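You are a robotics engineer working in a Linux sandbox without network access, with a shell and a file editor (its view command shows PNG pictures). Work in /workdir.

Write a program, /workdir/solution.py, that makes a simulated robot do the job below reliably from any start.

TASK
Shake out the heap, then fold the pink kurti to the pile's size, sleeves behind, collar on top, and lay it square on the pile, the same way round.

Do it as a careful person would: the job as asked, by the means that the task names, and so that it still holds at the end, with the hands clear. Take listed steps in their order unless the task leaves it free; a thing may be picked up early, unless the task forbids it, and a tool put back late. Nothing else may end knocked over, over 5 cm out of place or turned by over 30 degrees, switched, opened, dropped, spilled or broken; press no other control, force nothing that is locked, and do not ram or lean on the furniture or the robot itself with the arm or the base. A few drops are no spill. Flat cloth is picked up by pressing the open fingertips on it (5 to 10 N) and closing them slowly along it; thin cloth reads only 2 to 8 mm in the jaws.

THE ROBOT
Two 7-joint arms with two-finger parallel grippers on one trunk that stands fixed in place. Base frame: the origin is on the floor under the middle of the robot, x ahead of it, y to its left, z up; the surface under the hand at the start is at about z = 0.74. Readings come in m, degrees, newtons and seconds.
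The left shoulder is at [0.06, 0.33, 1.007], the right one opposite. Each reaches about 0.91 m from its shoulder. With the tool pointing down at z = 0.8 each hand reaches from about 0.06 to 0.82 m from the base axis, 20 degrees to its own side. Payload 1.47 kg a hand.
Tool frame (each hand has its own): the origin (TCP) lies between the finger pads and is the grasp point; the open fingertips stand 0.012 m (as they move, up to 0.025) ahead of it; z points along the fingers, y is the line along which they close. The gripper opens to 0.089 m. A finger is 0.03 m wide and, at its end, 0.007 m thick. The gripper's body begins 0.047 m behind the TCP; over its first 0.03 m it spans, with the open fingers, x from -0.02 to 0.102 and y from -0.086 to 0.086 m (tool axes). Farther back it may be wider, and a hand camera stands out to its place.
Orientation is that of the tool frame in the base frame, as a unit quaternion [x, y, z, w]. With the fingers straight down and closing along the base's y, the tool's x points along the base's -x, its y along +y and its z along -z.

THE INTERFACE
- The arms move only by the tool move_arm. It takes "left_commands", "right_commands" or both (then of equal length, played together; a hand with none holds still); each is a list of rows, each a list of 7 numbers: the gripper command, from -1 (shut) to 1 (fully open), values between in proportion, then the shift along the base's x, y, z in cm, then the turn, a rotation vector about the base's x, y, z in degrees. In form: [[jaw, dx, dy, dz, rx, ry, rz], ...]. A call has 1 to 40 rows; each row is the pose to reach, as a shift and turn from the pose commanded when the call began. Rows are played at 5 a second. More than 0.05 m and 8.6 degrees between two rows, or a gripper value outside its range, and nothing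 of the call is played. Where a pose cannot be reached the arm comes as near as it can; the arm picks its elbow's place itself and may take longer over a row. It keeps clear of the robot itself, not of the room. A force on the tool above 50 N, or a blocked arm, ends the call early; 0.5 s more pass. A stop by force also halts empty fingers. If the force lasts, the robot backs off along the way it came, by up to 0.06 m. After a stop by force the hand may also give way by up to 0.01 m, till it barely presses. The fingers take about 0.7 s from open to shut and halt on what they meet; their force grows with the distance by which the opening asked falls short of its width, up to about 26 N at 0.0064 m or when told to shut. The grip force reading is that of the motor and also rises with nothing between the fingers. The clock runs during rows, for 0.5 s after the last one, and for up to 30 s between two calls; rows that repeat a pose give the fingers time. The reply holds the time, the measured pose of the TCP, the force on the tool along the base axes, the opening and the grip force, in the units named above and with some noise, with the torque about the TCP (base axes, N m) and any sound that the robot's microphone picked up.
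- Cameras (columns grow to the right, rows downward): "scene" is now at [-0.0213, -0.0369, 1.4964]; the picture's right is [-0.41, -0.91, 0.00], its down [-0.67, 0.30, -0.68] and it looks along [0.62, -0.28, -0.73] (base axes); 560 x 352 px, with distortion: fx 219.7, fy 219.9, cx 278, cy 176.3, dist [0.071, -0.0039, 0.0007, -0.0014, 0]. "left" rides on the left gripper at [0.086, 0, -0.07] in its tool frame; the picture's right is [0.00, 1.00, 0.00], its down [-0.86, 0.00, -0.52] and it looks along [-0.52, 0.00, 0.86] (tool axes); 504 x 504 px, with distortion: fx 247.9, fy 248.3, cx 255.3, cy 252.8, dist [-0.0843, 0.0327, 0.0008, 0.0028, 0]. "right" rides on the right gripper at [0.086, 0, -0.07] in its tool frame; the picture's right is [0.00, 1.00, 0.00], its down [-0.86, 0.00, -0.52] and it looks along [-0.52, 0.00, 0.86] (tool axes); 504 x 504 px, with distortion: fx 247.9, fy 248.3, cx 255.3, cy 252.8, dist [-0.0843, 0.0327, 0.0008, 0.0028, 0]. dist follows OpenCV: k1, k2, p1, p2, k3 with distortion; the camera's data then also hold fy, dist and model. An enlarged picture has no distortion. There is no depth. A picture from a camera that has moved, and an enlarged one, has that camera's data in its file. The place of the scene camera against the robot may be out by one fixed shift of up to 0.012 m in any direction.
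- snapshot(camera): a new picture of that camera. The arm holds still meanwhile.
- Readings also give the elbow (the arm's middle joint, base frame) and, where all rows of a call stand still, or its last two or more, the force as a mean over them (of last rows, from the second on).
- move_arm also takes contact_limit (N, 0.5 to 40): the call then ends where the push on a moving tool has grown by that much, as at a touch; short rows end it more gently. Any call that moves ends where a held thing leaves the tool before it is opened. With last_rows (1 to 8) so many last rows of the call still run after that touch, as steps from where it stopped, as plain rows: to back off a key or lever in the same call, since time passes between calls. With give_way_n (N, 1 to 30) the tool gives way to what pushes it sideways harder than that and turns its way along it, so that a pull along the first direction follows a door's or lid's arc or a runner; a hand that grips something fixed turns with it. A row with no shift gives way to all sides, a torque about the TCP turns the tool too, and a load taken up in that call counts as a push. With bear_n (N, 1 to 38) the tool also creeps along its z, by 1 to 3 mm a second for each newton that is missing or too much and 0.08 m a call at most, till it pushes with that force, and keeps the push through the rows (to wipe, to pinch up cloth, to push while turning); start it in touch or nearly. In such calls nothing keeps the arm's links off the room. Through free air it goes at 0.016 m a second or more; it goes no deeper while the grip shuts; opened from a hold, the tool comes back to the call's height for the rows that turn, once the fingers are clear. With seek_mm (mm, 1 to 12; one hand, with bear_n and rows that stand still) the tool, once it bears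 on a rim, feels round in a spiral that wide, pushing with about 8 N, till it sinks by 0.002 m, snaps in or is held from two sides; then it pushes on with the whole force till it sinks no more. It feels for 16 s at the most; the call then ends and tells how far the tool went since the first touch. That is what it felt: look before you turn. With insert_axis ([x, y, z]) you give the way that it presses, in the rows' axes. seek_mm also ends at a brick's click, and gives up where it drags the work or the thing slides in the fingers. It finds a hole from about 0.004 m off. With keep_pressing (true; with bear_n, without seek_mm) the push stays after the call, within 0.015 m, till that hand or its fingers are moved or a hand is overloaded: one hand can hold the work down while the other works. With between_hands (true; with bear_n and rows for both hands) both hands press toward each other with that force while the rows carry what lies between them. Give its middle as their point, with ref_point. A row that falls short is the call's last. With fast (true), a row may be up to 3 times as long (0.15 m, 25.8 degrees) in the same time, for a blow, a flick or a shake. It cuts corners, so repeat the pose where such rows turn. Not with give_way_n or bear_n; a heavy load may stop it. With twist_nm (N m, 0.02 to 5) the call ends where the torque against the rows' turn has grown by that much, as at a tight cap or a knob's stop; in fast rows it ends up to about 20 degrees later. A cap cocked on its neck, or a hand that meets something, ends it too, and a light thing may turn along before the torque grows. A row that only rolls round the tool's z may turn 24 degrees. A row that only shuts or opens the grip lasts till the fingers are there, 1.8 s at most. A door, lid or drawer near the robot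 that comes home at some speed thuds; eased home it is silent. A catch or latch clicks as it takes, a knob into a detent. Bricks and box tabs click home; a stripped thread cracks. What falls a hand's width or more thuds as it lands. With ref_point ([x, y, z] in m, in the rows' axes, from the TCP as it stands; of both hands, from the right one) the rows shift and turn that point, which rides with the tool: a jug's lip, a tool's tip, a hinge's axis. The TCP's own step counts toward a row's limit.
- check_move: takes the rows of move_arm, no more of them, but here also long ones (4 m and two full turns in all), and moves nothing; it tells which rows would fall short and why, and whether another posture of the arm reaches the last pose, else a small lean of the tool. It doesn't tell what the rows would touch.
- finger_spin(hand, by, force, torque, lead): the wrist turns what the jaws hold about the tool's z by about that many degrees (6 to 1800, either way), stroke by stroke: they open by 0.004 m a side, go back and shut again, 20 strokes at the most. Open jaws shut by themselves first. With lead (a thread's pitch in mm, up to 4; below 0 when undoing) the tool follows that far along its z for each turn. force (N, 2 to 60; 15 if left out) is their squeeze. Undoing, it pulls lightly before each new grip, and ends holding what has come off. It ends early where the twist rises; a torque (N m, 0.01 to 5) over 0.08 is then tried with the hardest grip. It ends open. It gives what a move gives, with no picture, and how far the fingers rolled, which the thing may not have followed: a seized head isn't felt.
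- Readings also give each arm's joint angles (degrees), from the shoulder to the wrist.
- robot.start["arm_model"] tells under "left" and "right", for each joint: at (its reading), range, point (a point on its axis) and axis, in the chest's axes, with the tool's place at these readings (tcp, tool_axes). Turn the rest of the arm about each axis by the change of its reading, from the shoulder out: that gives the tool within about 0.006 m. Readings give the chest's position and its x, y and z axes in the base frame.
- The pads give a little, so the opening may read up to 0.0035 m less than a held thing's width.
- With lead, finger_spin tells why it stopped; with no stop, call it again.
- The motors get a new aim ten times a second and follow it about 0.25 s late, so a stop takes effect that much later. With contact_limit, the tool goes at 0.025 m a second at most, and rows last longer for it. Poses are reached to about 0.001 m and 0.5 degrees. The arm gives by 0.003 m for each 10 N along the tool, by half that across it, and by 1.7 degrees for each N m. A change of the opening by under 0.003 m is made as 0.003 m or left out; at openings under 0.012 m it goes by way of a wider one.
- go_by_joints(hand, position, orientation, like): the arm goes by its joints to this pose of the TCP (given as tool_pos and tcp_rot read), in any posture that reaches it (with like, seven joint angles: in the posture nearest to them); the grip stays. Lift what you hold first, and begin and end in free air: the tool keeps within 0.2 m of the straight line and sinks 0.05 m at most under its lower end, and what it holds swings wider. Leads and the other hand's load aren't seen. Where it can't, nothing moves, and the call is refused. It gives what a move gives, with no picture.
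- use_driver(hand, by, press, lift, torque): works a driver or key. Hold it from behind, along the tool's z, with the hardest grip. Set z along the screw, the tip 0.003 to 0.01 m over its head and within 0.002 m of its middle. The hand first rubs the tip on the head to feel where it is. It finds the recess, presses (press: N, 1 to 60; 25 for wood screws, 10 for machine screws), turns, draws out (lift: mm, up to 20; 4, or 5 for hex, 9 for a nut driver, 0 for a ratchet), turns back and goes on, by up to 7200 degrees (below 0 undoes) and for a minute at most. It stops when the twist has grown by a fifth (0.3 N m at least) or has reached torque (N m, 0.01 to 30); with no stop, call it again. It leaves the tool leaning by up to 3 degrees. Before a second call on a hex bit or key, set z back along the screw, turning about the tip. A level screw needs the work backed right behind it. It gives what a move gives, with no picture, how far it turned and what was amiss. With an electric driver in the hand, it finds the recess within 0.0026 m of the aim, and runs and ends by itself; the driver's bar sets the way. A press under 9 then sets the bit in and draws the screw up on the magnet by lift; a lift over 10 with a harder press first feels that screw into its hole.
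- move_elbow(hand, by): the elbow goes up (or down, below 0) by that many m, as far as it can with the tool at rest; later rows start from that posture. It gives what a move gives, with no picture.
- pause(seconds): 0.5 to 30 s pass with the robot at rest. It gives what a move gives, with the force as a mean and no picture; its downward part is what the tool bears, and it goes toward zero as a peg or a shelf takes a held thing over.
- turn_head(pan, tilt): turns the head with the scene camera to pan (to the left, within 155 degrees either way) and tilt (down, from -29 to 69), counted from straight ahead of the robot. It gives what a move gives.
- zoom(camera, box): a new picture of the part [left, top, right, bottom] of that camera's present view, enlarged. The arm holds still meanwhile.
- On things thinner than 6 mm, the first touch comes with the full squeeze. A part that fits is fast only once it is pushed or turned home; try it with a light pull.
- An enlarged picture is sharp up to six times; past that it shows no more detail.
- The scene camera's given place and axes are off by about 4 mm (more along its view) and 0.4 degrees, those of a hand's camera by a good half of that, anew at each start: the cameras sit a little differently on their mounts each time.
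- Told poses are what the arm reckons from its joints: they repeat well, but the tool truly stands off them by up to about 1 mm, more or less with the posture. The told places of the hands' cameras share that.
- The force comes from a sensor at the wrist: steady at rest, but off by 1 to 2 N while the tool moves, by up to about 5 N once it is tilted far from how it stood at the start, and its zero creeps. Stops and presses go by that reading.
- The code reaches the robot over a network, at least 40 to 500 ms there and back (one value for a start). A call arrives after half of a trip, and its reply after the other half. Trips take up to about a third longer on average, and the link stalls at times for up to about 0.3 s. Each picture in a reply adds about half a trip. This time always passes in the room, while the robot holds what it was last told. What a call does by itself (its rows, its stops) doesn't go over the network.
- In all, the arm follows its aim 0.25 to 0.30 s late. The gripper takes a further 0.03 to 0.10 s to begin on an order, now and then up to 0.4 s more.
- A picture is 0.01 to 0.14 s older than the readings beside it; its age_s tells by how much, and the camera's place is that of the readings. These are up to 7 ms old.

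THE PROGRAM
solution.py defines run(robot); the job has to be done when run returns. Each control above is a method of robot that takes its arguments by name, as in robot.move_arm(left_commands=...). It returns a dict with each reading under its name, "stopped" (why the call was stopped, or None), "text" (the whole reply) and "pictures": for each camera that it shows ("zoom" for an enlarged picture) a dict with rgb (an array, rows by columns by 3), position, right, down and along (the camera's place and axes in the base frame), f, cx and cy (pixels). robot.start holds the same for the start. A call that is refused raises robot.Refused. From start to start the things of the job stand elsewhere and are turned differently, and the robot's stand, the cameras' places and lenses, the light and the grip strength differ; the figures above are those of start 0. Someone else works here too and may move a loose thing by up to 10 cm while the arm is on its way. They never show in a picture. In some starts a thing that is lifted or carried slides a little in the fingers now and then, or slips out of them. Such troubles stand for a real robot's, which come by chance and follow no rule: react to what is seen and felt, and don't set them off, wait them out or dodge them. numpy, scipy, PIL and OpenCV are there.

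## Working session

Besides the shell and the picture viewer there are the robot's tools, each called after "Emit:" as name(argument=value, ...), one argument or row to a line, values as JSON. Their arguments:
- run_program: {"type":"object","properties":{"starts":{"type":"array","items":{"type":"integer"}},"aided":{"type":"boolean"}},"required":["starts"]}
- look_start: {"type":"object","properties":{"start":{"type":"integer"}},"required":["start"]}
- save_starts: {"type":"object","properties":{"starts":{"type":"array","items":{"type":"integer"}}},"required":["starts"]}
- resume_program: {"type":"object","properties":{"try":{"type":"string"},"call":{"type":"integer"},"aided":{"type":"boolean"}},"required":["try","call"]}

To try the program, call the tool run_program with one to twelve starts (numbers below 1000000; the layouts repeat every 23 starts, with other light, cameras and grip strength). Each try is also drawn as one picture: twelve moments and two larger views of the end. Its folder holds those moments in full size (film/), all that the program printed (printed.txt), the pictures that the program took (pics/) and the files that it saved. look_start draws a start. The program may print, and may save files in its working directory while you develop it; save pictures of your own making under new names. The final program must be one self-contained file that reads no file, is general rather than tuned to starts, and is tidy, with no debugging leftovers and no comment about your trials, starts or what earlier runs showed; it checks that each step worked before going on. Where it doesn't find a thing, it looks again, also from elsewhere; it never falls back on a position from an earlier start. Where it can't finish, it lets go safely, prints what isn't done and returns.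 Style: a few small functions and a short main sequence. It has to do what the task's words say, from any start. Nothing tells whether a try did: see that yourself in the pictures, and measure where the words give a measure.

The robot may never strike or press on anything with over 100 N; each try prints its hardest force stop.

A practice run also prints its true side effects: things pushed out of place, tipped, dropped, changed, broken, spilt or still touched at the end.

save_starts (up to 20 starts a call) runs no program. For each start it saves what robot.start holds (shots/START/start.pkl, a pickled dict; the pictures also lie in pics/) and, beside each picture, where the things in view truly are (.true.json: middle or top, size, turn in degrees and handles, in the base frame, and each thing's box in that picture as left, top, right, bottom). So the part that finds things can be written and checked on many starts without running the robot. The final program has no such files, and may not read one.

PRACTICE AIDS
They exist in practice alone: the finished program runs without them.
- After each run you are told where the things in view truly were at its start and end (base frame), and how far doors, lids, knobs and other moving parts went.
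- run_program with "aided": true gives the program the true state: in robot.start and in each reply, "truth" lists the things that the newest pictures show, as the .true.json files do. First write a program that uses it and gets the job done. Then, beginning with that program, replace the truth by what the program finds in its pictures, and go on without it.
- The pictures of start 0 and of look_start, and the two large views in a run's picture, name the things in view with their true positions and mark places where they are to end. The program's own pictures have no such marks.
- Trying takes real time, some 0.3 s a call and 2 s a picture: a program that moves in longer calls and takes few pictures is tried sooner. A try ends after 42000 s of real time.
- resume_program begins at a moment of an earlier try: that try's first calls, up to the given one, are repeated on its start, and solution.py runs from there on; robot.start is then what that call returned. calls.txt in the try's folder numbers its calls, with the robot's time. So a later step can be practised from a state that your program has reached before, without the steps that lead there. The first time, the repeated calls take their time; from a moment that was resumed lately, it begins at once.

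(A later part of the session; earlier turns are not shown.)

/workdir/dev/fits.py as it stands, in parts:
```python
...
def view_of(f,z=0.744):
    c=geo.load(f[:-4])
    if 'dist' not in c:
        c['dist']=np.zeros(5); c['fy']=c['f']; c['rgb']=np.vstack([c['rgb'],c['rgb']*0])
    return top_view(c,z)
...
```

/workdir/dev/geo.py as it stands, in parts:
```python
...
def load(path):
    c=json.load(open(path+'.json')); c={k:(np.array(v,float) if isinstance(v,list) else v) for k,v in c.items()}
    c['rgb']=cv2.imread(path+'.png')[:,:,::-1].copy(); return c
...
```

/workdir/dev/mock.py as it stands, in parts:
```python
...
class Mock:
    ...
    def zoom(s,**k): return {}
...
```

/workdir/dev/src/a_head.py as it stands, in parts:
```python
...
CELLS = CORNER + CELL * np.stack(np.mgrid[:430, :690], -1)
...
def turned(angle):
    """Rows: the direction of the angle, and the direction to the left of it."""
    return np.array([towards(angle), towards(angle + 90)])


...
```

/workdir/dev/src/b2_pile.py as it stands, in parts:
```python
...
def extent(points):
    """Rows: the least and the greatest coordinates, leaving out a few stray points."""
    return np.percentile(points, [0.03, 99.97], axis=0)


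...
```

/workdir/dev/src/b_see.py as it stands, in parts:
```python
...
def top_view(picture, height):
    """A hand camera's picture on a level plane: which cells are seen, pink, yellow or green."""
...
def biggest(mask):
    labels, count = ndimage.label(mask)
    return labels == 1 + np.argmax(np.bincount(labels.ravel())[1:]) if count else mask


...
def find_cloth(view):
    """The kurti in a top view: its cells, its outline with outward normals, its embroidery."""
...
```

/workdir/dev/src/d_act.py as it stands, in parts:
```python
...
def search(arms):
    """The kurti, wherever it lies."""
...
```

```bash
cd /workdir/dev/src; cat d_act.py
```

```text
# ---------------------------------------------------------------- looking round

WORK = np.array([0.46, 0.32])  # the middle of the free part of the table
REST = {"left": pose((0.3, 0.66), 0.98, 20, gap=0.089), "right": pose((0.45, -0.02), 1.0, 0, gap=0.089)}
ELBOW_UP = {"left": [0, -32, 0, 105, 0, 94, 0], "right": [0, -3, 40, 115, 2, 68, 37]}
OFF_WALL_AT_HEAP = [35, 35, -45, 112, 0, 45, -90]  # postures that keep the right forearm off the wall
OFF_WALL_AT_PILE = [-45, -10, 80, 115, 2, 68, 37]
FAST = 0.12


def viewpoint(spot, z=1.22):
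    """The pose that puts a hand's camera straight above a spot."""
    return pose(np.asarray(spot) - (0.07, 0), z, 0, (12, 0), 0.089)


def settle(arms, hand, p):
    """Bring a free hand to a pose, with the elbow up."""
    if arms.poses[hand][2] < 1.4:
        arms.go({hand: p}, step=FAST)
    if abs(np.subtract(arms.reading[hand + "_joint angles"], ELBOW_UP[hand])[:3]).max() > 25:
        arms.go_by_joints(hand, p, ELBOW_UP[hand])


def raise_right_arm(arms):
    """Leave the whole table to the left arm."""
    if arms.poses["right"][2] < 1.4:
        settle(arms, "right", REST["right"])
        arms.go_by_joints("right", pose((0.364, -0.33), 1.51, 0, (50, 0), 0.089), [0, -25, 0, 60, 0, 95, 0])


def survey(arms):
    """The kurti, if it lies on the free part of the table."""
    settle(arms, "left", viewpoint(WORK))
    cloth = find_cloth(arms.look("left"))
    if cloth and not cloth.whole and cloth.middle[1] > 0.1:
        arms.go({"left": viewpoint(np.clip(cloth.middle, (0.36, 0.2), (0.56, 0.45)))}, step=FAST)
        cloth = find_cloth(arms.look("left"))
    return cloth if cloth and cloth.middle[1] > 0.1 else None


def search(arms):
    """The kurti, wherever it lies."""
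    glimpses = []
    for view in (pose((0.4, -0.24), 1.05, 0, (40, 0), 0.089), viewpoint((0.44, -0.14), 1.2)):
        arms.go({"left": REST["left"], "right": view}, step=FAST)
        cloth = find_cloth(arms.look("right"))
        if cloth and cloth.whole and cloth.middle[1] < 0.1:
            return cloth
        glimpses.append(cloth)
    settle(arms, "right", REST["right"])
    glimpses = [cloth for cloth in glimpses + [survey(arms)] if cloth]
    if not glimpses:
        raise Mishap("the kurti is not to be seen")
    return max(glimpses, key=lambda cloth: len(cloth.cells))


def find_pile(arms):
    """The pile, as the left hand's camera sees it from two places."""
    raise_right_arm(arms)
    for x, z in ((0.41, 1.15), (0.5, 1.2), (0.34, 1.2)):
        pictures = []
        for y in (-0.18, 0.06):
            arms.go({"left": viewpoint((x, y), z)}, step=FAST)
            pictures.append(arms.picture("left"))
        pile = measure_pile(pictures)
        if pile:
            say("PILE", round(pile.level, 4), pile.middle, pile.angle, round(pile.length, 3), round(pile.width, 3), "true", *[(t["centre"], t["yaw"] + 90) for t in TRUTH.values() if "yellow" in t["name"]])  #DEV
            settle(arms, "left", viewpoint(WORK))
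            return pile
    raise Mishap("the pile is not to be seen")


# ---------------------------------------------------------------- handling cloth

def grip_pose(hand, spot, closing, z=TABLE, gap=0.05):
    """A pose with both fingertips level, closing as nearly along `closing` as the arm's reach allows."""
    outward = heading(spot - SHOULDER[hand][:2])
    options = []
    for off in range(-90, 91, 10):
        camera = outward + wrap(closing + 90 + off - outward, 180)
        for lean in range(-20, 50, 4):
            p = pose(spot, z, camera, lean * towards(camera), gap)
            if not overreach(hand, p) and not overreach(hand, p + [0, 0, 0.06, 0, 0, 0, 0]):
                options.append((abs(off) + 2 * abs(lean), p))
    if not options:
        raise Mishap("the cloth is out of reach")
    return min(options, key=lambda option: option[0])[1]


def raised(poses, by):
    return {hand: p + [0, 0, by, 0, 0, 0, 0] for hand, p in poses.items()}


def check_hold(arms, hands):
    if not all(arms.holds(hand) for hand in hands):
        raise Mishap("the cloth is not in the fingers")


def pinch(arms, grips):
    """Press the open fingertips on the cloth and close them along it."""
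    arms.go(raised(grips, 0.12), raised(grips, 0.08), step=FAST)
    arms.go(raised(grips, 0.007), contact_limit=6)
    still = {hand: arms.here(hand) for hand in grips}
    arms.go(still, {hand: arms.here(hand, gap=0) for hand in grips}, rows=3, bear_n=7)
    say("PINCH", {h: (grips[h][6], round(arms.poses[h][2], 4), arms.reading[h + "_opening"], arms.reading[h + "_grip_force"], arms.reading[h + "_contact_force"][2]) for h in grips})  #DEV
    check_hold(arms, grips)


def pinch_pair(arms, spots, closings):
    pairs = sorted(zip(spots, closings), key=lambda pair: -pair[0][1])
    pinch(arms, {hand: grip_pose(hand, *pair) for hand, pair in zip(HANDS, pairs)})


def let_go(arms, hands, gap=0.05):
    check_hold(arms, hands)
    opened = {hand: arms.here(hand, gap=gap) for hand in hands}
    arms.go(opened, opened, raised(opened, 0.08))


def shake(arms, hands):
    still = {hand: arms.here(hand) for hand in hands}
    up = {hand: arms.here(hand, (-0.02, 0, 0.09)) for hand in hands}
    arms.go(*[up, still] * 3, step=0.14)
    check_hold(arms, hands)


def part_hands(arms):
    arms.go({"left": arms.here("left", (0.04, 0.14, 0.1)), "right": arms.here("right", (0.1, 0.02, 0.08))}, step=FAST)


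def recover(arms):
    """After a mishap: lift the hands and open them, but for one that still holds. Tells which."""
    holder = next((hand for hand in HANDS if arms.holds(hand)), None)
    opened = {hand: arms.here(hand, gap=0 if hand == holder else 0.05) for hand in HANDS}
    arms.go(opened, opened, {hand: pose(p[:2], max(p[2], 0.9), p[3], p[4:6], p[6]) for hand, p in opened.items()})
    if norm(arms.poses["left"][:3] - arms.poses["right"][:3]) < 0.22:
        part_hands(arms)
    if holder != "left":
        arms.go({"left": REST["left"]}, step=FAST)
    return holder


# ---------------------------------------------------------------- shaking out

def pick_up(arms, cloth):
    """Take the kurti by its middle with the left hand, or where that does not reach, by the near
    corner that sticks out most with the right one. Tells the hand."""
    inmost = CELLS.reshape(-1, 2)[np.argmax(ndimage.distance_transform_edt(cloth.mask))]
    if norm(inmost - SHOULDER["left"][:2]) < 0.68:
        raise_right_arm(arms)
        pinch(arms, {"left": grip_pose("left", inmost, 90)})
        return "left"
    corner = max(corners(cloth), key=lambda c: (c.tip[0] < cloth.middle[0], norm(c.tip - cloth.middle) - 0.2 * c.blunt))
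    spot = corner.tip + np.random.uniform(0.03, 0.038) * corner.inward
    grip = pose(np.maximum(spot, (0, -0.44)), TABLE, 90, (0, -15), 0.05)
    arms.go({"left": REST["left"], "right": pose((0.45, -0.2), 0.98, 90, gap=0.05)}, step=FAST)
    arms.go_by_joints("right", grip + [0, 0, 0.12, 0, 0, 0, 0], OFF_WALL_AT_HEAP)
    pinch(arms, {"right": grip})
    return "right"


def hang_and_trail(arms, hand):
    """Shake the cloth hanging from one hand, then trail it across the table."""
    far, near = np.array([(0.4, 0.44), (0.42, 0.05)] if hand == "right" else [(0.42, 0.19), (0.36, 0.6)])
    start = arms.here(hand)
    high = np.clip(start[:2], (0.44, -0.25), (0.5, 0.5))
    camera = 50 if hand == "right" else 0
    arms.go({hand: pose((start[:2] + high) / 2, max(start[2], 0.98), start[3], start[4:6])},
            {hand: pose(high, 1.27, camera)}, step=0.1)
    if hand == "right":
        arms.go({"left": REST["left"], "right": pose(far, 1.23, camera)}, step=0.1)
    else:
        arms.go({"left": pose(far, 1.23, camera)}, step=0.1)
        settle(arms, "right", REST["right"])
    shake(arms, [hand])
    arms.go({hand: pose(far, 1.19, camera)}, {hand: pose(near + (far - near) / 4, 0.86, camera / 2)},
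            {hand: pose(near, 0.82, camera / 2)}, step=0.06)
    check_hold(arms, [hand])


def take_far_corner(arms, hand):
    """Shake the cloth in one hand, and pinch the corner that hung lowest with the other."""
    hang_and_trail(arms, hand)
    free = OTHER[hand]
    arms.go({free: viewpoint(WORK + (-0.04, 0.1 if free == "left" else -0.2), 1.15)}, step=FAST)
    cloth = find_cloth(arms.look(free))
    if not cloth:
        raise Mishap("the kurti is not to be seen")
    corner = max(corners(cloth), key=lambda c: norm(c.tip - arms.poses[hand][:2]))
    pinch(arms, {free: grip_pose(free, corner.tip + 0.022 * corner.inward, heading(corner.inward) + 90)})


def both(arms, middle, z, line, width):
    """Poses of two hands that hold an edge level; `line` is its heading from right to left."""
    turn = wrap(line - heading(arms.poses["left"][:2] - arms.poses["right"][:2]))
    return {hand: pose(middle + SIDE[hand] * width / 2 * towards(line), z,
                       np.clip(arms.poses[hand][3] + turn, -95, 130)) for hand in HANDS}


def lay_out(arms, drop, end, trail, stretch=False):
    """Lift the edge that both hands hold, shake it, and lay it down at `end`
    with the `drop` of cloth that hangs from it toward the heading `trail`."""
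    line = 90 + wrap(trail, 180)
    apart = lambda: norm(arms.poses["left"][:3] - arms.poses["right"][:3]) - 0.015
    aloft = lambda width: both(arms, np.array([0.42, end[1]]), TABLE + drop + 0.05, line, width)
    width = apart()
    arms.go(raised({hand: arms.here(hand) for hand in HANDS}, 0.08), aloft(width), step=0.09)
    if stretch:
        arms.go(aloft(0.5), contact_limit=2.5)
        width = apart()
        arms.go(aloft(width))
    say("WIDTH %.3f" % width, arms.reading["left_contact_force"], arms.reading["right_contact_force"])  #DEV
    check_hold(arms, HANDS)
    shake(arms, HANDS)
    at = lambda back, height: both(arms, end + back * towards(trail), TABLE + height, line, width)
    back = drop + (0.02 if stretch else X["back"])
    arms.go(*[at(back, drop + 0.05)] * 5, at(back, drop + (-0.01 if stretch else X["touch"])), at(0.06, 0.025), at(0, 0.01), step=0.06)
    let_go(arms, HANDS)


def lay_by_corners(arms, hand, any_spot=True):
    """Lay the cloth out by two far corners. From any spot, the hands first change over to a corner."""
    if any_spot:
        take_far_corner(arms, hand)
        let_go(arms, [hand])
        arms.go({hand: REST[hand]}, step=FAST)
        hand = OTHER[hand]
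    take_far_corner(arms, hand)
    lay_out(arms, 0.33, np.array([0.31, 0.355]), -6, stretch=True)


def lay_by_tips(arms, tips):
    if norm(tips[0].tip - tips[1].tip) < 0.2:
        raise Mishap("no two corners lie far enough apart")
    pinch_pair(arms, [c.tip + 0.018 * c.inward for c in tips], [heading(c.inward) + 90 for c in tips])
    lay_out(arms, 0.33, np.array([0.31, 0.355]), -6, stretch=True)


def lay_by_hem(arms, cloth, fit):
    nearest = [np.argmin(norm(cloth.outline - fit.place((LENGTH + 0.01, side * 0.132)))) for side in (1, -1)]
    pinch_pair(arms, cloth.outline[nearest] - X["inset"] * cloth.normals[nearest], [fit.angle + 90] * 2)
    lay_out(arms, 0.41, np.array([0.64 + X["back"], 0.31]), 174)


def lay_again(arms, cloth, lays):
    """Lay the kurti out by the end that lies well, which smooths the other end. Tells how it did."""
    hem, collar, tips = fit_pattern(cloth, "hem"), fit_pattern(cloth, "collar"), corners(cloth)
    say("FIT", lays[-1], "collar %.2f" % collar.score, round(collar.angle), collar.face_up, "hem %.2f" % hem.score, round(hem.angle), hem.face_up)  #DEV
    cuffs = [min(tips, key=lambda c: norm(c.tip - collar.place((0.147, side * 0.225)))) for side in (1, -1)]
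    wrong_way_round = collar.score > 0.55 and collar.face_up == (abs(collar.angle) < 90)
    if not wrong_way_round:
        if hem.score > 0.74 and lays[-3:] != ["hem"] * 3:
            lay_by_hem(arms, cloth, hem)
            return "hem"
        if collar.score > 0.45 and lays[-1] not in ("cuffs", "mishap"):
            lay_by_tips(arms, cuffs)
            return "cuffs"
        if lays[-1] == "corners":  # laid by a diagonal, it is a triangle with a third corner for its apex
            apex = max(tips, key=lambda c: c.tip @ towards(-6))
            lay_by_tips(arms, [apex, max(tips, key=lambda c: norm(c.tip - apex.tip))])
            return "apex"
    corner = min(cuffs if collar.score > 0.55 else tips, key=lambda c: c.tip[1])  # it comes to lie on the left
    raise_right_arm(arms)
    pinch(arms, {"left": grip_pose("left", corner.tip + 0.022 * corner.inward, heading(corner.inward) + 90)})
    lay_by_corners(arms, "left", any_spot=collar.score < 0.55)
    return "corners"


def shake_out(arms, holder, lays):
    """Shake the kurti and lay it out, again and again, until it lies flat and face down."""
    while arms.reading["t"] < X["tmax"]:
        cloth = None
        if lays and not holder:
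            settle(arms, "right", REST["right"])
            cloth = survey(arms)
        fit = cloth and flat_fit(cloth)
        if fit:
            return cloth, fit
        if cloth:
            lays.append(lay_again(arms, cloth, lays))
        else:
            holder = holder or pick_up(arms, search(arms))
            lay_by_corners(arms, holder, any_spot=bool(lays) or holder == "left")
            holder = None
            lays.append("corners")
    raise Mishap("the kurti does not lie flat")


# ---------------------------------------------------------------- folding and stacking

def fold_over(arms, spot, goal, height, gap=0.04, scoop=0):
    """Pinch an edge of the cloth and carry it over to the goal in an arc. Looks at the result."""
    way = goal - spot
    grip = grip_pose("left", spot, heading(way), gap=gap)
    grip[4:6] += scoop * way / norm(way)
    pinch(arms, {"left": grip})
    at = lambda share, rise: {"left": pose(spot + share * way, TABLE + height + X["arc"] * rise * norm(way), grip[3])}
    arms.go(at(0.15, 0.25), at(0.5, 0.42), step=0.03)
    arms.go(at(0.85, 0.25), at(1, 0), step=0.03)
    let_go(arms, ["left"], 0.03)
    cloth = survey(arms)
    if not cloth:
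        raise Mishap("the kurti is not to be seen")
    say("NOTE top", TRUTH.get("pink kurti", {}).get("top_z"))  #DEV
    return cloth


def side_spot(cells, side, part):
    """Where to pinch one side of the kurti, in the pattern's own terms, and how far out that part lies."""
    band = cells[cells[:, 0] < 0.24] if part == "sleeve" else cells[cells[:, 0] > 0.33]
    out = np.max(side * band[:, 1])
    if part == "hem":
        return band[np.argmax(band @ (1, side))] - (0.018, side * 0.016), out
    return band[side * band[:, 1] > out - 0.03].mean(0), out


def fold_sides(arms, cloth, fit, pile):
    """Fold both sides with their sleeves on to the back, to a strip as wide as the pile and a little
    narrower at the hem. What still sticks out is folded again."""
    half = pile.width / 2 + X["wider"]
    for side in (-1, 1):
        for part in X["order"].split() * 2:
            spot, out = side_spot(fit.own(cloth.cells), side, part)
            if out > half + (0.004 if part == "hem" else 0.014):
                crease = side * (half - X["taper"] * (part == "hem"))
                goal = np.array([spot[0], spot[1] - side * max(2 * abs(spot[1] - crease), 0.04)])
                say("NOTE", part[0] + str(side), "%.3f" % out)  #DEV
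                cloth = fold_over(arms, fit.place(spot), fit.place(goal), 0.012 if part == "sleeve" else 0.008, X["sgap"] if part == "sleeve" else 0.04)
    strip(cloth, fit, "STRIP")  #DEV
    check_shape(cloth, fit, LENGTH + 0.01, pile.width)
    return cloth


def fold_hem(arms, cloth, fit, pile):
    """Fold the hem up on to the back, to a packet as long as the pile."""
    cells = fit.own(cloth.cells)
    top, bottom = np.percentile(cells[:, 0], [0.3, 98])
    middle = extent(cells[cells[:, 0] < pile.length])[:, 1].mean()
    across = extent(cells[cells[:, 0] > bottom - 0.05])[:, 1].mean()
    spot = cells[abs(cells[:, 1] - across) < 0.015, 0].max() - X["hem"][0]
    goal = 2 * (top + pile.length + 0.002) - spot
    cloth = fold_over(arms, fit.place((spot, across)), fit.place((goal, middle)), 0.016, gap=X["hem"][1], scoop=X["hem"][2])
    strip(cloth, fit, "PACK")  #DEV
    check_shape(cloth, fit, pile.length, pile.width)
    return cloth


def check_shape(cloth, fit, length, width):
    size = np.ptp(extent(fit.own(cloth.cells)), axis=0)
    say("NOTE shape", size, "fill %.2f" % (area(cloth.mask) / size.prod()))  #DEV
    if (abs(size - (length, width)) > X["tol"]).any() or area(cloth.mask) < 0.75 * size.prod():
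        raise Mishap("the fold is not square or not of the pile's size")


def strip(cloth, fit, name):  #DEV
    cells = fit.own(cloth.cells)  #DEV
    say(name, np.percentile(cells[:, 0], [0, 100]), [(1000 * np.percentile(cells[abs(cells[:, 0] - d) < 0.01, 1], [0, 100])).round().astype(int).tolist() for d in (0.05, 0.12, 0.2, 0.28, 0.34, 0.39) if (abs(cells[:, 0] - d) < 0.01).any()])  #DEV


def side_by_side(middle, angle, z, gap=0.0, apart=0.12, tilt=0):
    """Poses of two hands close together, closing along `angle`, their cameras outward."""
    left = towards(angle + 90)
    return {hand: pose(middle + SIDE[hand] * apart / 2 * left, z, min(angle + 90 * SIDE[hand], 100),
                       -(3 * SIDE[hand] + tilt) * left, gap) for hand in HANDS}


def stack(arms, cloth, fit, pile):
    """Lift the packet by its fold, and lay it on the pile collar first, which turns it face up."""
    cells = fit.own(cloth.cells)
    top, bottom = np.percentile(cells[:, 0], [0.3, 98])
    middle = extent(cells[cells[:, 0] > bottom - 0.06])[:, 1].mean()
    half = (bottom - top) / 2
    on_table = lambda down, up, *more: side_by_side(fit.place((down, middle)), fit.angle, TABLE + up, *more)
    on_pile = lambda along, up: side_by_side(pile.middle + along * towards(pile.angle), pile.angle, pile.level + up, tilt=5)
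    settle(arms, "right", REST["right"])
    arms.go_by_joints("right", REST["right"], OFF_WALL_AT_PILE)
    arms.go(on_table(bottom, 0.2, 0.05, 0.3), step=FAST)
    pinch(arms, on_table(bottom - X["bite"][0], 0.005, X["bite"][1]))
    arms.go(on_table(bottom - 0.03, 0.08), on_table(top + 0.06, 0.24), on_table(top + 0.12, 0.32),
            on_pile(half + 0.02, 0.28), step=0.045)
    check_hold(arms, HANDS)
    arms.robot.snapshot(camera="scene")  #DEV
    arms.go(*[on_pile(half + 0.02, 0.28)] * 3, on_pile(half + 0.02, 0.21), on_pile(0.09 - half, 0.06),
            on_pile(X["bite"][0] + X["end"] - half, X["high"]), step=0.03)
    let_go(arms, HANDS, X["bite"][1])
    part_hands(arms)


def check_stack(arms, pile):
    """The kurti has to cover the pile edge to edge, with its embroidered front up and in the middle."""
    raise_right_arm(arms)
    arms.go({"left": viewpoint(pile.middle, 1.12)}, step=FAST)
    view = arms.look("left", pile.level + 0.022)
    mask = ndimage.binary_fill_holes(biggest(view.pink))
    stitches = view.warm & ndimage.binary_erosion(mask, iterations=3)
    side_view(arms, pile)  #DEV
    if area(mask) < 0.02 or stitches.sum() < 30:
        raise Mishap("the kurti is not face up on the pile")
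    off = extent(pile.own(CELLS[mask])) - np.outer([-0.5, 0.5], (pile.length, pile.width))
    aside = pile.own(CELLS[stitches])[:, 1].mean()
    say("NOTE stack", (1000 * off.T.ravel()).round(), "aside %.3f" % aside, "st", stitches.sum(), "fill %.2f" % (area(mask) / np.ptp(extent(pile.own(CELLS[mask])), axis=0).prod()), "bare %.4f" % area(view.yellow & ~grow(mask, 0.024)), "top", TRUTH.get("pink kurti", {}).get("top_z"))  #DEV
    if abs(off).max() > 0.02 or abs(aside) > 0.022 or area(view.yellow & ~grow(mask, 0.024)) > 0.0004:
        raise Mishap("the kurti is not square on the pile")
```

```bash
cd /workdir; cat dev/b.sh; cat dev/ends.py; for s in 1 3 6 7 9 11 12 16 17 2 8 21; do echo "== $s"; grep -h -E "^X |NOTE stack|PILE|NOTE shape|MISHAP" runs/019_start$s/log.txt | cut -c1-260; done
```

```text
#!/bin/bash
python3 /workdir/dev/brief.py "$@" | sed -E -e 's/PILE.*true \([^)]*\)//' -e 's/,tol:[0-9.]+,tmax:[0-9]+//' -e 's/STRIP .* shape/STRIP/' -e 's/PACK .* shape/PACK/' -e 's/ +/ /g' -e 's/\b0\.([0-9])/.\1/g' | tr -d '\n' | sed -e 's/start\([0-9]\)/\nS\1/g'; echo
import sys,glob,re; sys.path.insert(0,'/workdir/dev')
from fits import *
ims=[]; only=[int(a) for a in sys.argv[2:]]
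num=lambda f:int(f.split('/')[-1].split('_')[0])
for d in sorted(glob.glob(f'runs/{sys.argv[1]}_*'),key=lambda d:int(re.search(r'start(\d+)',d).group(1))):
    if only and int(re.search(r'start(\d+)',d).group(1)) not in only: continue
    sc=sorted(glob.glob(d+'/pics/*scene.png'),key=num)
    if len(sc)<2: continue
    k=num(sc[-1]); fs=sorted(glob.glob(d+'/pics/*left.png'),key=num); before=[f for f in fs if num(f)<k]; after=[f for f in fs if num(f)>k]
    a=crop(base(view_of(before[-4])),(0.22,0.74,0.2,0.47),text=name(before[-4]),s=0.95); b=crop(base(view_of(before[-3])),(0.24,0.54,0.2,0.47),s=0.95)
    w=a.shape[1]
    c=cv2.resize(cv2.imread(sc[-1])[100:230,245:375,::-1],(w,w)); e=cv2.resize(cv2.imread(after[0])[75:275,155:355,::-1],(w,w),interpolation=cv2.INTER_AREA) if after else c*0
    ims.append(np.vstack([a,b,c,e]))
tile(ims,len(ims))
== 1
X {'inset': 0.012, 'back': 0.04, 'touch': 0.02, 'order': 'hem sleeve', 'arc': 1, 'sgap': 0.03, 'wider': 0.005, 'taper': 0.018, 'hem': (0.03, 0.05, 6), 'bite': (0.014, 0.05), 'end': 0.003, 'high': 0.04, 'tol': 0.035, 'tmax': 230}
PILE 0.7755 [ 0.38  -0.134] 10.0 0.217 0.18 true ([0.378, -0.136, 0.771], 10.0)
NOTE shape [0.438 0.191] fill 0.88
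NOTE shape [0.218 0.188] fill 0.88
PILE 0.7746 [ 0.38  -0.134] 10.0 0.218 0.181 true ([0.378, -0.136, 0.771], 10.0)
NOTE stack [ -8.   3. -10.   2.] aside -0.004 st 731 fill 0.86 bare 0.0000 top 0.826
== 3
X {'inset': 0.012, 'back': 0.04, 'touch': 0.02, 'order': 'hem sleeve', 'arc': 1, 'sgap': 0.03, 'wider': 0.005, 'taper': 0.018, 'hem': (0.02, 0.05, 9), 'bite': (0.01, 0.04), 'end': 0.003, 'high': 0.04, 'tol': 0.035, 'tmax': 230}
PILE 0.7711 [ 0.398 -0.104] -2.0 0.216 0.18 true ([0.398, -0.107, 0.771], -3.0)
NOTE shape [0.427 0.183] fill 0.89
NOTE shape [0.21  0.187] fill 0.89
PILE 0.7703 [ 0.398 -0.104] -2.0 0.217 0.18 true ([0.398, -0.107, 0.771], -3.0)
NOTE stack [ -7.   8. -17.   7.] aside -0.009 st 883 fill 0.88 bare 0.0000 top 0.826
== 6
X {'inset': 0.012, 'back': 0.04, 'touch': 0.02, 'order': 'hem sleeve', 'arc': 1, 'sgap': 0.04, 'wider': 0.005, 'taper': 0.018, 'hem': (0.02, 0.05, 9), 'bite': (0.014, 0.05), 'end': 0.003, 'high': 0.04, 'tol': 0.035, 'tmax': 230}
PILE 0.7705 [ 0.463 -0.101] 0.0 0.216 0.179 true ([0.463, -0.099, 0.771], -1.0)
NOTE shape [0.429 0.189] fill 0.87
NOTE shape [0.218 0.182] fill 0.88
PILE 0.7693 [ 0.464 -0.101] 0.0 0.217 0.181 true ([0.463, -0.099, 0.771], -1.0)
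NOTE stack [-11.  10.  -9.   0.] aside 0.003 st 876 fill 0.93 bare 0.0000 top 0.823
== 7
X {'inset': 0.012, 'back': 0.04, 'touch': 0.02, 'order': 'sleeve hem', 'arc': 1, 'sgap': 0.03, 'wider': 0.005, 'taper': 0.018, 'hem': (0.03, 0.05, 6), 'bite': (0.01, 0.04), 'end': 0.003, 'high': 0.04, 'tol': 0.035, 'tmax': 230}
PILE 0.7681 [ 0.425 -0.098] 29.0 0.22 0.183 true ([0.425, -0.099, 0.771], 29.0)
NOTE shape [0.436 0.178] fill 0.93
NOTE shape [0.216 0.179] fill 0.91
PILE 0.7657 [ 0.425 -0.097] 30.0 0.221 0.183 true ([0.425, -0.099, 0.771], 29.0)
NOTE stack [-15.   3.  -4.   1.] aside 0.000 st 407 fill 0.84 bare 0.0000 top 0.825
== 9
X {'inset': 0.012, 'back': 0.04, 'touch': 0.02, 'order': 'sleeve hem', 'arc': 1, 'sgap': 0.03, 'wider': 0.005, 'taper': 0.018, 'hem': (0.02, 0.05, 16), 'bite': (0.014, 0.05), 'end': 0.003, 'high': 0.04, 'tol': 0.035, 'tmax': 230}
PILE 0.7698 [ 0.391 -0.095] 0.0 0.218 0.181 true ([0.389, -0.096, 0.771], -1.0)
NOTE shape [0.429 0.179] fill 0.92
NOTE shape [0.235 0.191] fill 0.87
PILE 0.769 [ 0.391 -0.094] -1.0 0.218 0.182 true ([0.389, -0.096, 0.771], -1.0)
NOTE stack [-19.  15.  -5.  11.] aside 0.007 st 923 fill 0.87 bare 0.0000 top 0.828
== 11
X {'inset': 0.012, 'back': 0.04, 'touch': 0.02, 'order': 'sleeve hem', 'arc': 1, 'sgap': 0.04, 'wider': 0.005, 'taper': 0.018, 'hem': (0.02, 0.05, 16), 'bite': (0.014, 0.05), 'end': 0.003, 'high': 0.04, 'tol': 0.035, 'tmax': 230}
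PILE 0.7684 [ 0.4   -0.143] -9.0 0.218 0.18 true ([0.399, -0.14, 0.771], -10.0)
NOTE shape [0.433 0.174] fill 0.90
NOTE shape [0.225 0.187] fill 0.87
PILE 0.7687 [ 0.4   -0.143] -9.0 0.218 0.181 true ([0.399, -0.14, 0.771], -10.0)
NOTE stack [-13.  10. -16.  -4.] aside -0.006 st 941 fill 0.88 bare 0.0000 top 0.822
== 12
X {'inset': 0.012, 'back': 0.04, 'touch': 0.02, 'order': 'hem sleeve', 'arc': 1, 'sgap': 0.04, 'wider': 0.005, 'taper': 0.018, 'hem': (0.03, 0.05, 6), 'bite': (0.014, 0.05), 'end': 0.003, 'high': 0.04, 'tol': 0.035, 'tmax': 230}
PILE 0.7716 [ 0.416 -0.138] 14.0 0.217 0.181 true ([0.417, -0.139, 0.771], 13.0)
NOTE shape [0.435 0.185] fill 0.88
NOTE shape [0.219 0.178] fill 0.89
PILE 0.772 [ 0.416 -0.138] 14.0 0.218 0.181 true ([0.417, -0.139, 0.771], 13.0)
NOTE stack [-19.  -4. -15.  -2.] aside -0.008 st 808 fill 0.88 bare 0.0000 top 0.825
== 16
X {'inset': 0.012, 'back': 0.04, 'touch': 0.02, 'order': 'sleeve hem', 'arc': 1, 'sgap': 0.03, 'wider': 0.005, 'taper': 0.018, 'hem': (0.02, 0.05, 9), 'bite': (0.01, 0.04), 'end': 0.003, 'high': 0.04, 'tol': 0.035, 'tmax': 230}
PILE 0.7661 [ 0.415 -0.058] -24.0 0.219 0.183 true ([0.409, -0.062, 0.771], -24.0)
NOTE shape [0.431 0.179] fill 0.90
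NOTE shape [0.218 0.178] fill 0.91
PILE 0.768 [ 0.415 -0.058] -24.0 0.22 0.182 true ([0.409, -0.062, 0.771], -24.0)
NOTE stack [ -3.   5. -12.   0.] aside -0.003 st 853 fill 0.91 bare 0.0000 top 0.823
== 17
X {'inset': 0.012, 'back': 0.04, 'touch': 0.02, 'order': 'sleeve hem', 'arc': 1, 'sgap': 0.04, 'wider': 0.005, 'taper': 0.018, 'hem': (0.03, 0.05, 6), 'bite': (0.014, 0.05), 'end': 0.003, 'high': 0.04, 'tol': 0.035, 'tmax': 230}
PILE 0.7715 [ 0.39  -0.119] -17.0 0.216 0.18 true ([0.39, -0.119, 0.771], -18.0)
NOTE shape [0.432 0.173] fill 0.91
NOTE shape [0.217 0.174] fill 0.91
PILE 0.7716 [ 0.39  -0.119] -17.0 0.216 0.179 true ([0.39, -0.119, 0.771], -18.0)
NOTE stack [-23.  -4.  -3.  -3.] aside -0.005 st 909 fill 0.89 bare 0.0000 top 0.82
MISHAP the kurti is not square on the pile
== 2
X {'inset': 0.012, 'back': 0.04, 'touch': 0.02, 'order': 'hem sleeve', 'arc': 1, 'sgap': 0.03, 'wider': 0.005, 'taper': 0.018, 'hem': (0.02, 0.05, 16), 'bite': (0.01, 0.04), 'end': 0.003, 'high': 0.04, 'tol': 0.035, 'tmax': 230}
PILE 0.7701 [ 0.398 -0.092] 1.0 0.217 0.182 true ([0.401, -0.092, 0.771], 1.0)
NOTE shape [0.431 0.19 ] fill 0.87
NOTE shape [0.234 0.191] fill 0.85
PILE 0.7704 [ 0.398 -0.092] 1.0 0.217 0.181 true ([0.401, -0.092, 0.771], 1.0)
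NOTE stack [-21.   6. -24.   8.] aside -0.004 st 914 fill 0.85 bare 0.0000 top 0.824
MISHAP the kurti is not square on the pile
== 8
X {'inset': 0.012, 'back': 0.04, 'touch': 0.02, 'order': 'hem sleeve', 'arc': 1, 'sgap': 0.04, 'wider': 0.005, 'taper': 0.018, 'hem': (0.02, 0.05, 16), 'bite': (0.01, 0.04), 'end': 0.003, 'high': 0.04, 'tol': 0.035, 'tmax': 230}
PILE 0.7731 [ 0.452 -0.099] 28.0 0.218 0.181 true ([0.449, -0.1, 0.771], 28.0)
NOTE shape [0.436 0.175] fill 0.91
NOTE shape [0.223 0.177] fill 0.89
PILE 0.7701 [ 0.45  -0.099] 28.0 0.22 0.183 true ([0.449, -0.1, 0.771], 28.0)
NOTE stack [ -2.  17. -26.  18.] aside -0.024 st 869 fill 0.84 bare 0.0000 top 0.827
MISHAP the kurti is not square on the pile
== 21
X {'inset': 0.012, 'back': 0.04, 'touch': 0.02, 'order': 'sleeve hem', 'arc': 1, 'sgap': 0.04, 'wider': 0.005, 'taper': 0.018, 'hem': (0.02, 0.05, 9), 'bite': (0.01, 0.04), 'end': 0.003, 'high': 0.04, 'tol': 0.035, 'tmax': 230}
MISHAP the cloth is not in the fingers
PILE 0.7755 [ 0.438 -0.088] -14.0 0.217 0.182 true ([0.433, -0.093, 0.771], -14.0)
NOTE shape [0.438 0.182] fill 0.90
NOTE shape [0.225 0.198] fill 0.82
PILE 0.776 [ 0.438 -0.088] -14.0 0.217 0.181 true ([0.433, -0.093, 0.771], -14.0)
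NOTE stack [-12.  19. -23.   4.] aside 0.004 st 937 fill 0.84 bare 0.0000 top 0.823
MISHAP the kurti is not square on the pile
```

```bash
cd /workdir; python3 dev/ends.py 019 7 16 17 1 6 12; ls runs/019_start7; tail -30 runs/019_start7/printed.txt | cut -c1-400
```

```text
calls.txt
film
film.png
log.txt
pics
printed.txt
solution.py
```

View /workdir/viz/a.png

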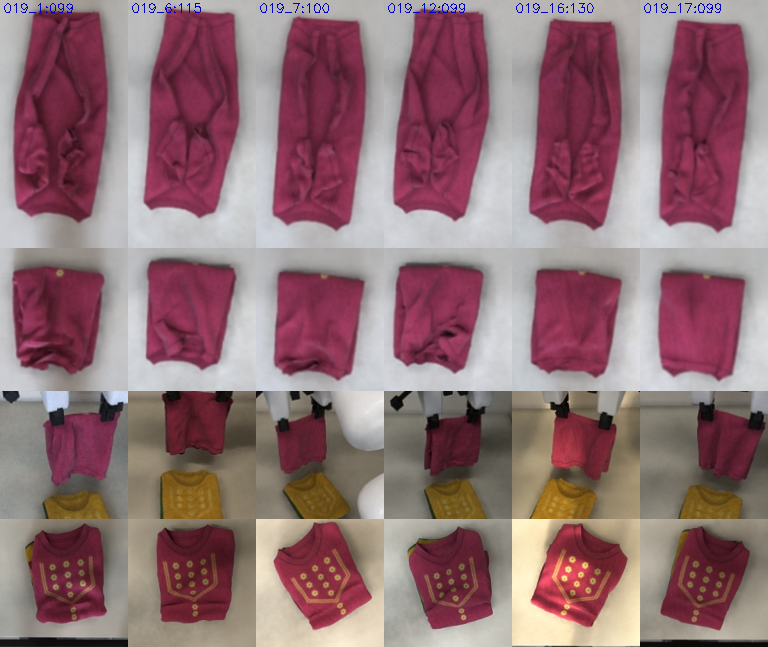

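```bash
cd /workdir; python3 - <<'E'
import cv2,glob,numpy as np
ims=[]
for s in (7,16,17,1,6,12):
    f=sorted(glob.glob(f'runs/019_start{s}/pics/*zoom.png'))[-1]
    im=cv2.imread(f); ims.append(cv2.resize(im,(480,int(480*im.shape[0]/im.shape[1])))[:310])
ims=[cv2.copyMakeBorder(i,0,310-i.shape[0],0,0,0) for i in ims]
cv2.imwrite('viz/a.png',np.vstack([np.hstack(ims[:3]),np.hstack(ims[3:])]))
E
ls runs/019_start16/film; cat runs/019_start16/calls.txt | tail -22 | cut -c1-200
```

```text
00_0s.png
01_21s.png
02_39s.png
03_66s.png
04_91s.png
05_110s.png
06_133s.png
07_160s.png
08_189s.png
09_236s.png
10_281s.png
11_304s.png
111 257.1 s snapshot
112 259.1 s move_arm
113 259.1 s snapshot
114 261.3 s move_arm
115 263.7 s go_by_joints
116 265.0 s go_by_joints
117 267.4 s move_arm
118 269.4 s move_arm
119 272.9 s move_arm
120 281.4 s move_arm
121 287.2 s move_arm
122 287.3 s snapshot
123 292.5 s move_arm
124 294.5 s move_arm
125 296.3 s move_arm
126 298.9 s move_arm
127 300.6 s go_by_joints
128 302.1 s move_arm
129 302.2 s snapshot
130 304.0 s move_arm
131 304.1 s snapshot
132 304.2 s zoom
```

View /workdir/viz/a.png

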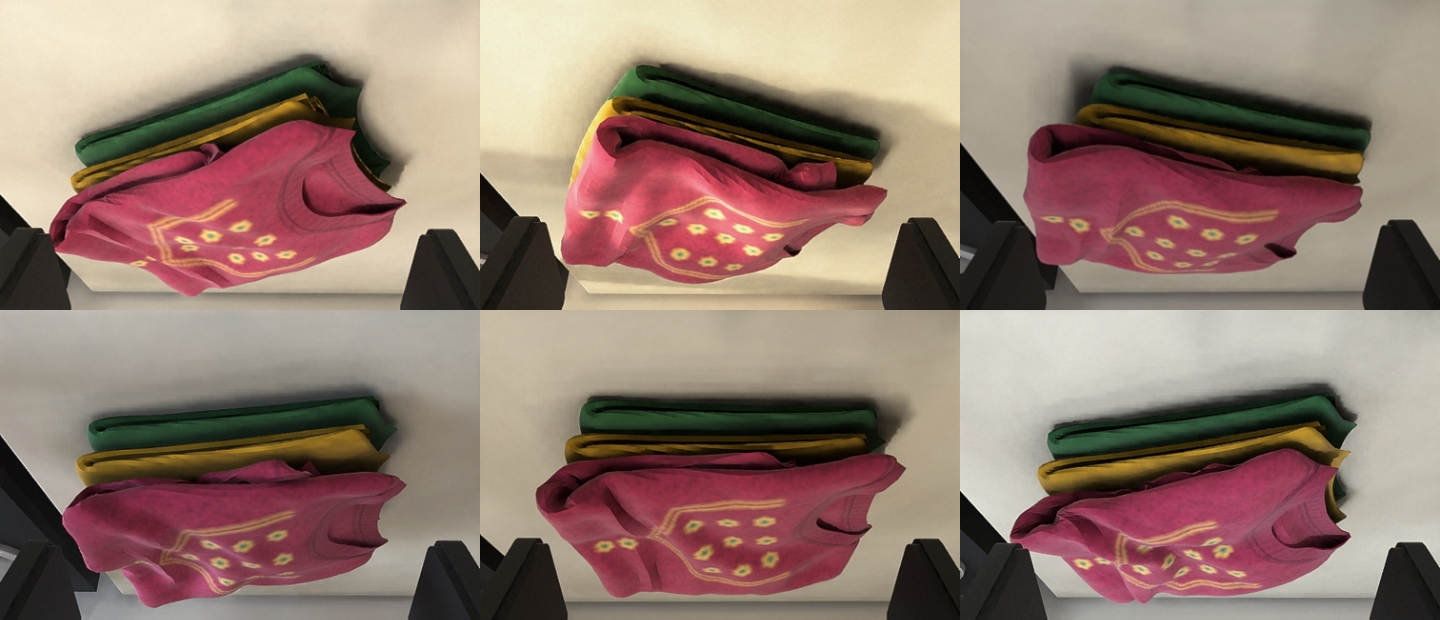

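```bash
cd /workdir; for s in 7 16 17; do grep -h "truth" runs/019_start$s/log.txt | tail -1 | cut -c1-500; done; ls shots | head -3; python3 - <<'E'
import json,glob
f=sorted(glob.glob('shots/*/pics/*scene*.true.json')+glob.glob('shots/*/*scene*.true.json'))[0]
print(f); 
for t in json.load(open(f)) if isinstance(json.load(open(f)),list) else json.load(open(f)).get('things',[]): print(str(t)[:700])
E
cat dev/post.py | head -30; cat dev/brief.py; cat dev/edit.py
```

```text
   truth {'own_corners': [[0.44, -0.033, 0.788], [0.506, -0.125, 0.789], [0.472, -0.129, 0.802], [0.367, -0.067, 0.791]], 'neck': [0.51, -0.045, 0.783], 'lies_open': 0.27, 'top_z': 0.825, 'centre': [0.406, -0.109, 0.797]}
   truth {'own_corners': [[0.487, -0.045, 0.791], [0.433, -0.143, 0.792], [0.399, -0.138, 0.805], [0.444, -0.023, 0.797]], 'neck': [0.505, -0.113, 0.783], 'lies_open': 0.28, 'top_z': 0.823, 'centre': [0.398, -0.061, 0.797]}
   truth {'own_corners': [[0.435, -0.109, 0.794], [0.426, -0.164, 0.785], [0.384, -0.164, 0.801], [0.418, -0.069, 0.8]], 'neck': [0.48, -0.155, 0.783], 'lies_open': 0.27, 'top_z': 0.82, 'centre': [0.362, -0.111, 0.797]}
0
1
10
shots/0/pics/000_scene.true.json
{'name': 'pink kurti', 'centre': [0.662, -0.377, 0.772], 'corners': [[0.542, -0.419, 0.748], [0.613, -0.474, 0.742], [0.765, -0.311, 0.743], [0.717, -0.278, 0.744]], 'top_z': 0.851, 'own_corners': [[0.661, -0.298, 0.741], [0.666, -0.371, 0.741], [0.562, -0.422, 0.741], [0.742, -0.326, 0.741]], 'lies_open': 0.21, 'neck': [0.636, -0.46, 0.745], 'box': [261, 144, 307, 182]}
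{'name': 'folded yellow kurti', 'centre': [0.389, -0.077, 0.771], 'size': [0.189, 0.229, 0.021], 'yaw': -81.0, 'tilt': 0, 'foot_top_z': [0.761, 0.782], 'box': [207, 206, 276, 274]}
{'name': 'folded green kurti', 'centre': [0.4, -0.066, 0.75], 'size': [0.189, 0.229, 0.021], 'yaw': -83.0, 'tilt': 0, 'foot_top_z': [0.738, 0.762], 'box': [207, 230, 273, 275]}
import sys,glob,re,numpy as np
for d in sorted(glob.glob(f'runs/{sys.argv[1]}_*')):
    L=open(d+'/log.txt').read(); print(d,re.findall(r'PILE.*',L)[:1],re.findall(r'real=(\d+)',L)[-1])
    for c in L.split('CASE')[1:]:
        R=[(eval(m[0]),np.array(m[1].split(),float)) for m in re.findall(r'^    r .* q (\[.*?\]) el \[(.*?)\]',c,re.M)]
        Lq=[eval(m) for m in re.findall(r'^    l .* q (\[.*?\]) el',c,re.M)]
        err=max(abs(np.array(m.split(),float)).max() for m in re.findall(r'err \[(.*?)\]',c))
        ts=re.findall(r'\[stack\] t=([\d.]+)',c)
        print('  ',c.split('\n')[0][:18],'ely',min(e[1] for q,e in R),'rq7',max(q[6] for q,e in R),'rq4',max(q[3] for q,e in R),'lq7',max(q[6] for q in Lq),'err',err,'dt',np.diff(np.array(ts,float)).round(1)[-1:],set(x[:70] for x in re.findall(r'!! (.*)',c)),re.findall('MISHAP.*',c))
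import sys,glob,re
only=[int(a) for a in sys.argv[2:]]
for d in sorted(glob.glob(f'runs/{sys.argv[1]}_*'),key=lambda d:int(re.search(r'start(\d+)',d).group(1))):
    if only and int(re.search(r'start(\d+)',d).group(1)) not in only: continue
    out=[]; L=open(d+'/log.txt').read().split('\n'); flat=''
    for l in L:
        if l.startswith('X '): out.append(re.sub(r"[{}' ]",'',l[2:]))
        if l.startswith('PINCH'): out.append('P'+'/'.join('%.0f'%(1e4*float(m[0]))+('*' if float(m[1])<12 else '') for m in re.findall(r'\([^,]*, [^,]*, ([^,]*), ([^,]*),',l)))
        if l.startswith('WIDTH'): out.append('w'+l.split()[1][1:])
        if l.startswith('FLAT'):
            m=re.match(r'FLAT (\S+) \[(.*)\] body (\S+) out (\S+) (\S+)',l)
            out.append('\n    '+('flat %s [%s] b%s o%s %s'%(m[1],' '.join('%.0f'%(100*float(x)) for x in m[2].split()),m[3],m[4],m[5]) if float(m[3])>0.9 else ''))
        if l.startswith('FIT'): out.append('['+l[4:].replace('True','U').replace('False','d').replace('collar ','c').replace(' hem 0',' h0')+']')
        if l.startswith(('MISHAP','CRASH')): out.append('<'+l[7:75]+'>')
        if l.startswith('NOTE top'): out.append('z'+l.split()[-1][2:]); continue
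        if l.startswith(('STRIP','PACK','PILE')): out.append('\n      '+l.replace('array','').replace(', ',',')[:230])
        if l.startswith('NOTE'): out.append(l[5:])
        if 'leant' in l or 'knock' in l: out.append(l.strip())
    print(d[9:],re.findall(r'real=(\d+)',' '.join(L))[-1]+'s',' '.join(out))
import re
class Src:
    def __init__(s,p): s.p='/workdir/dev/src/'+p; s.s=open(s.p).read()
    def fn(s,name,new):
        i=s.s.index('def '+name+'('); j=re.search(r'\n\n\n',s.s[i:]); j=i+j.end() if j else len(s.s)
        s.s=s.s[:i]+(new.strip('\n')+'\n\n\n' if new else '')+s.s[j:]; s.save()
    def rep(s,a,b):
        assert s.s.count(a)==1,(s.s.count(a),a); s.s=s.s.replace(a,b); s.save()
    def save(s): open(s.p,'w').write(s.s.rstrip('\n')+'\n')
```

```bash
cd /workdir; sed -n 1,40p dev/fits.py; cat > dev/stick.py <<'E'
import sys,glob,re; sys.path.insert(0,'/workdir/dev')
from fits import *
num=lambda f:int(f.split('/')[-1].split('_')[0])
def bulge(cells):
    out=[]
    for axis,sign in ((1,1),(1,-1),(0,-1)):
        bands=np.round(cells[:,1-axis]/0.008).astype(int)
        far=np.array(ndimage.maximum(sign*cells[:,axis],bands-bands.min(),np.unique(bands)-bands.min()))
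        out.append(far.max()-np.median(far))
    return np.array(out)
for d in sorted(glob.glob(f'runs/{sys.argv[1]}_*'),key=lambda d:int(re.search(r'start(\d+)',d).group(1))):
    L=open(d+'/log.txt').read(); m=re.findall(r'PILE (\S+) \[(.*?)\] (\S+) (\S+) (\S+)',L)[-1]
    lv,mid,ang=float(m[0]),np.array(m[1].split(),float),float(m[2])
    sc=sorted(glob.glob(d+'/pics/*scene.png'),key=num); k=num(sc[-1]); fs=sorted(glob.glob(d+'/pics/*left.png'),key=num); before=[f for f in fs if num(f)<k]; after=[f for f in fs if num(f)>k]
    v=top_view(load(after[0]),lv+0.03); mask=ndimage.binary_fill_holes(biggest(v.pink)); cells=(CELLS[mask]-mid)@turned(ang).T
    fa=float(re.findall(r'FLAT (\S+)',L)[-1]); c=find_cloth(view_of(before[-3])).cells@turned(fa+180).T
    print(d[9:],'stack',(1000*extent(cells).T.ravel()).round(),'bulge',(1000*bulge(cells)).round(),'packet',(1000*np.ptp(extent(c),axis=0)).round(),(1000*bulge(c)).round())
E
python3 dev/stick.py 019 2>&1 | tail -14
```

```text
import sys,glob,json,time; sys.path.insert(0,'/workdir/dev')
import geo
exec(open('/workdir/dev/src/a_head.py').read()); exec(open('/workdir/dev/src/b_see.py').read())
def view_of(f,z=0.744):
    c=geo.load(f[:-4])
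    if 'dist' not in c:
        c['dist']=np.zeros(5); c['fy']=c['f']; c['rgb']=np.vstack([c['rgb'],c['rgb']*0])
    return top_view(c,z)
def px(p): return tuple(int(v) for v in ((np.asarray(p)-CORNER)/CELL)[::-1])
def base(view): return np.clip(view.rgb*190*np.where(view.seen,1,0.6)[...,None],0,255).astype(np.uint8).copy()
def crop(im,box=(0.16,0.82,-0.08,0.68),text='',s=1.0):
    a=px((box[0],box[2])); b=px((box[1],box[3])); im=im[a[1]:b[1],a[0]:b[0]][::-1,::-1].copy()
    if s!=1: im=cv2.resize(im,None,fx=s,fy=s,interpolation=cv2.INTER_AREA if s<1 else cv2.INTER_CUBIC)
    for k,t in enumerate(text.split('\n')): cv2.putText(im,t,(3,12+13*k),0,0.42,(0,0,200),1)
    return im
def tile(ims,n,out='viz/a.png'):
    ims=ims+[ims[0]*0]*(-len(ims)%n); geo.save(out,np.vstack([np.hstack(ims[i:i+n]) for i in range(0,len(ims),n)]))
def name(f): return f.split('/')[1].replace('start','')+':'+f.split('/')[-1][:3]
def show_fits(fs,n=6,s=0.8):
    ims=[]
    for f in fs:
        v=view_of(f); c=find_cloth(v); im=base(v); text=name(f)
        if c:
            for end,col in (('hem',(0,200,0)),('collar',(0,0,255))):
                fit=fit_pattern(c,end); text+='\n%s %.2f f%.2f %s'%(end,fit.score,fit.filled,'up' if fit.face_up else '')
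                for p,m,q in zip(fit.place(PATTERN.points),fit.met,PATTERN.points):
                    if (q[0]>0.25)==(end=='hem'): cv2.circle(im,px(p),1 if m>0.5 else 0,col,-1)
            for k in corners(c): cv2.circle(im,px(k.tip),3,(0,255,255),1)
        ims.append(crop(im,text=text,s=s))
    tile(ims,n)
if __name__=='__main__':
    t=time.time(); fs=[f for a in sys.argv[1:] for f in sorted(glob.glob(a))]; show_fits(fs); print(len(fs),time.time()-t)
Traceback (most recent call last):
  File "/workdir/dev/stick.py", line 15, in <module>
    v=top_view(load(after[0]),lv+0.03); mask=ndimage.binary_fill_holes(biggest(v.pink)); cells=(CELLS[mask]-mid)@turned(ang).T
               ^^^^
NameError: name 'load' is not defined. Did you mean: 'float'?
```

```bash
cd /workdir; sed -i 's/top_view(load(after\[0\]),lv+0.03)/view_of(after[0],lv+0.03)/' dev/stick.py; python3 dev/stick.py 019 2>&1 | tail -14
```

```text
Traceback (most recent call last):
  File "/workdir/dev/stick.py", line 17, in <module>
    print(d[9:],'stack',(1000*extent(cells).T.ravel()).round(),'bulge',(1000*bulge(cells)).round(),'packet',(1000*np.ptp(extent(c),axis=0)).round(),(1000*bulge(c)).round())
                              ^^^^^^
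NameError: name 'extent' is not defined
```

```bash
cd /workdir; sed -i 's|^from fits import \*$|from fits import *; exec(open("/workdir/dev/src/b2_pile.py").read())|' dev/stick.py; python3 dev/stick.py 019 2>&1 | tail -14
```

```text
start1 stack [-115.  110.  -99.   90.] bulge [10.  6.  4.] packet [217. 188.] [ 3. 12.  3.]
start2 stack [-127.  113. -113.   98.] bulge [11. 10.  8.] packet [234. 191.] [10. 11.  6.]
start3 stack [-114.  114. -105.   95.] bulge [13.  5.  5.] packet [210. 187.] [ 4. 15.  4.]
start6 stack [-118.  116.  -97.   89.] bulge [2. 2. 6.] packet [218. 182.] [ 8. 10.  3.]
start7 stack [-123.  111.  -94.   91.] bulge [4. 4. 5.] packet [216. 179.] [7. 5. 3.]
start8 stack [-109.  124. -115.  107.] bulge [19. 11.  6.] packet [223. 177.] [ 3. 11.  3.]
start9 stack [-126.  120.  -94.  101.] bulge [ 3. 16.  5.] packet [235. 191.] [18.  2.  4.]
start11 stack [-120.  117. -104.   84.] bulge [ 7. 12.  2.] packet [225. 187.] [ 7. 13.  3.]
start12 stack [-125.  102. -103.   87.] bulge [7. 9. 3.] packet [219. 178.] [7. 4. 4.]
start16 stack [-111.  113. -101.   89.] bulge [4. 8. 3.] packet [218. 178.] [8. 3. 5.]
start17 stack [-129.  102.  -90.   85.] bulge [9. 5. 5.] packet [216. 174.] [4. 5. 4.]
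start21 stack [-118.  125. -112.   93.] bulge [ 4. 16.  7.] packet [226. 198.] [29.  2.  4.]
```

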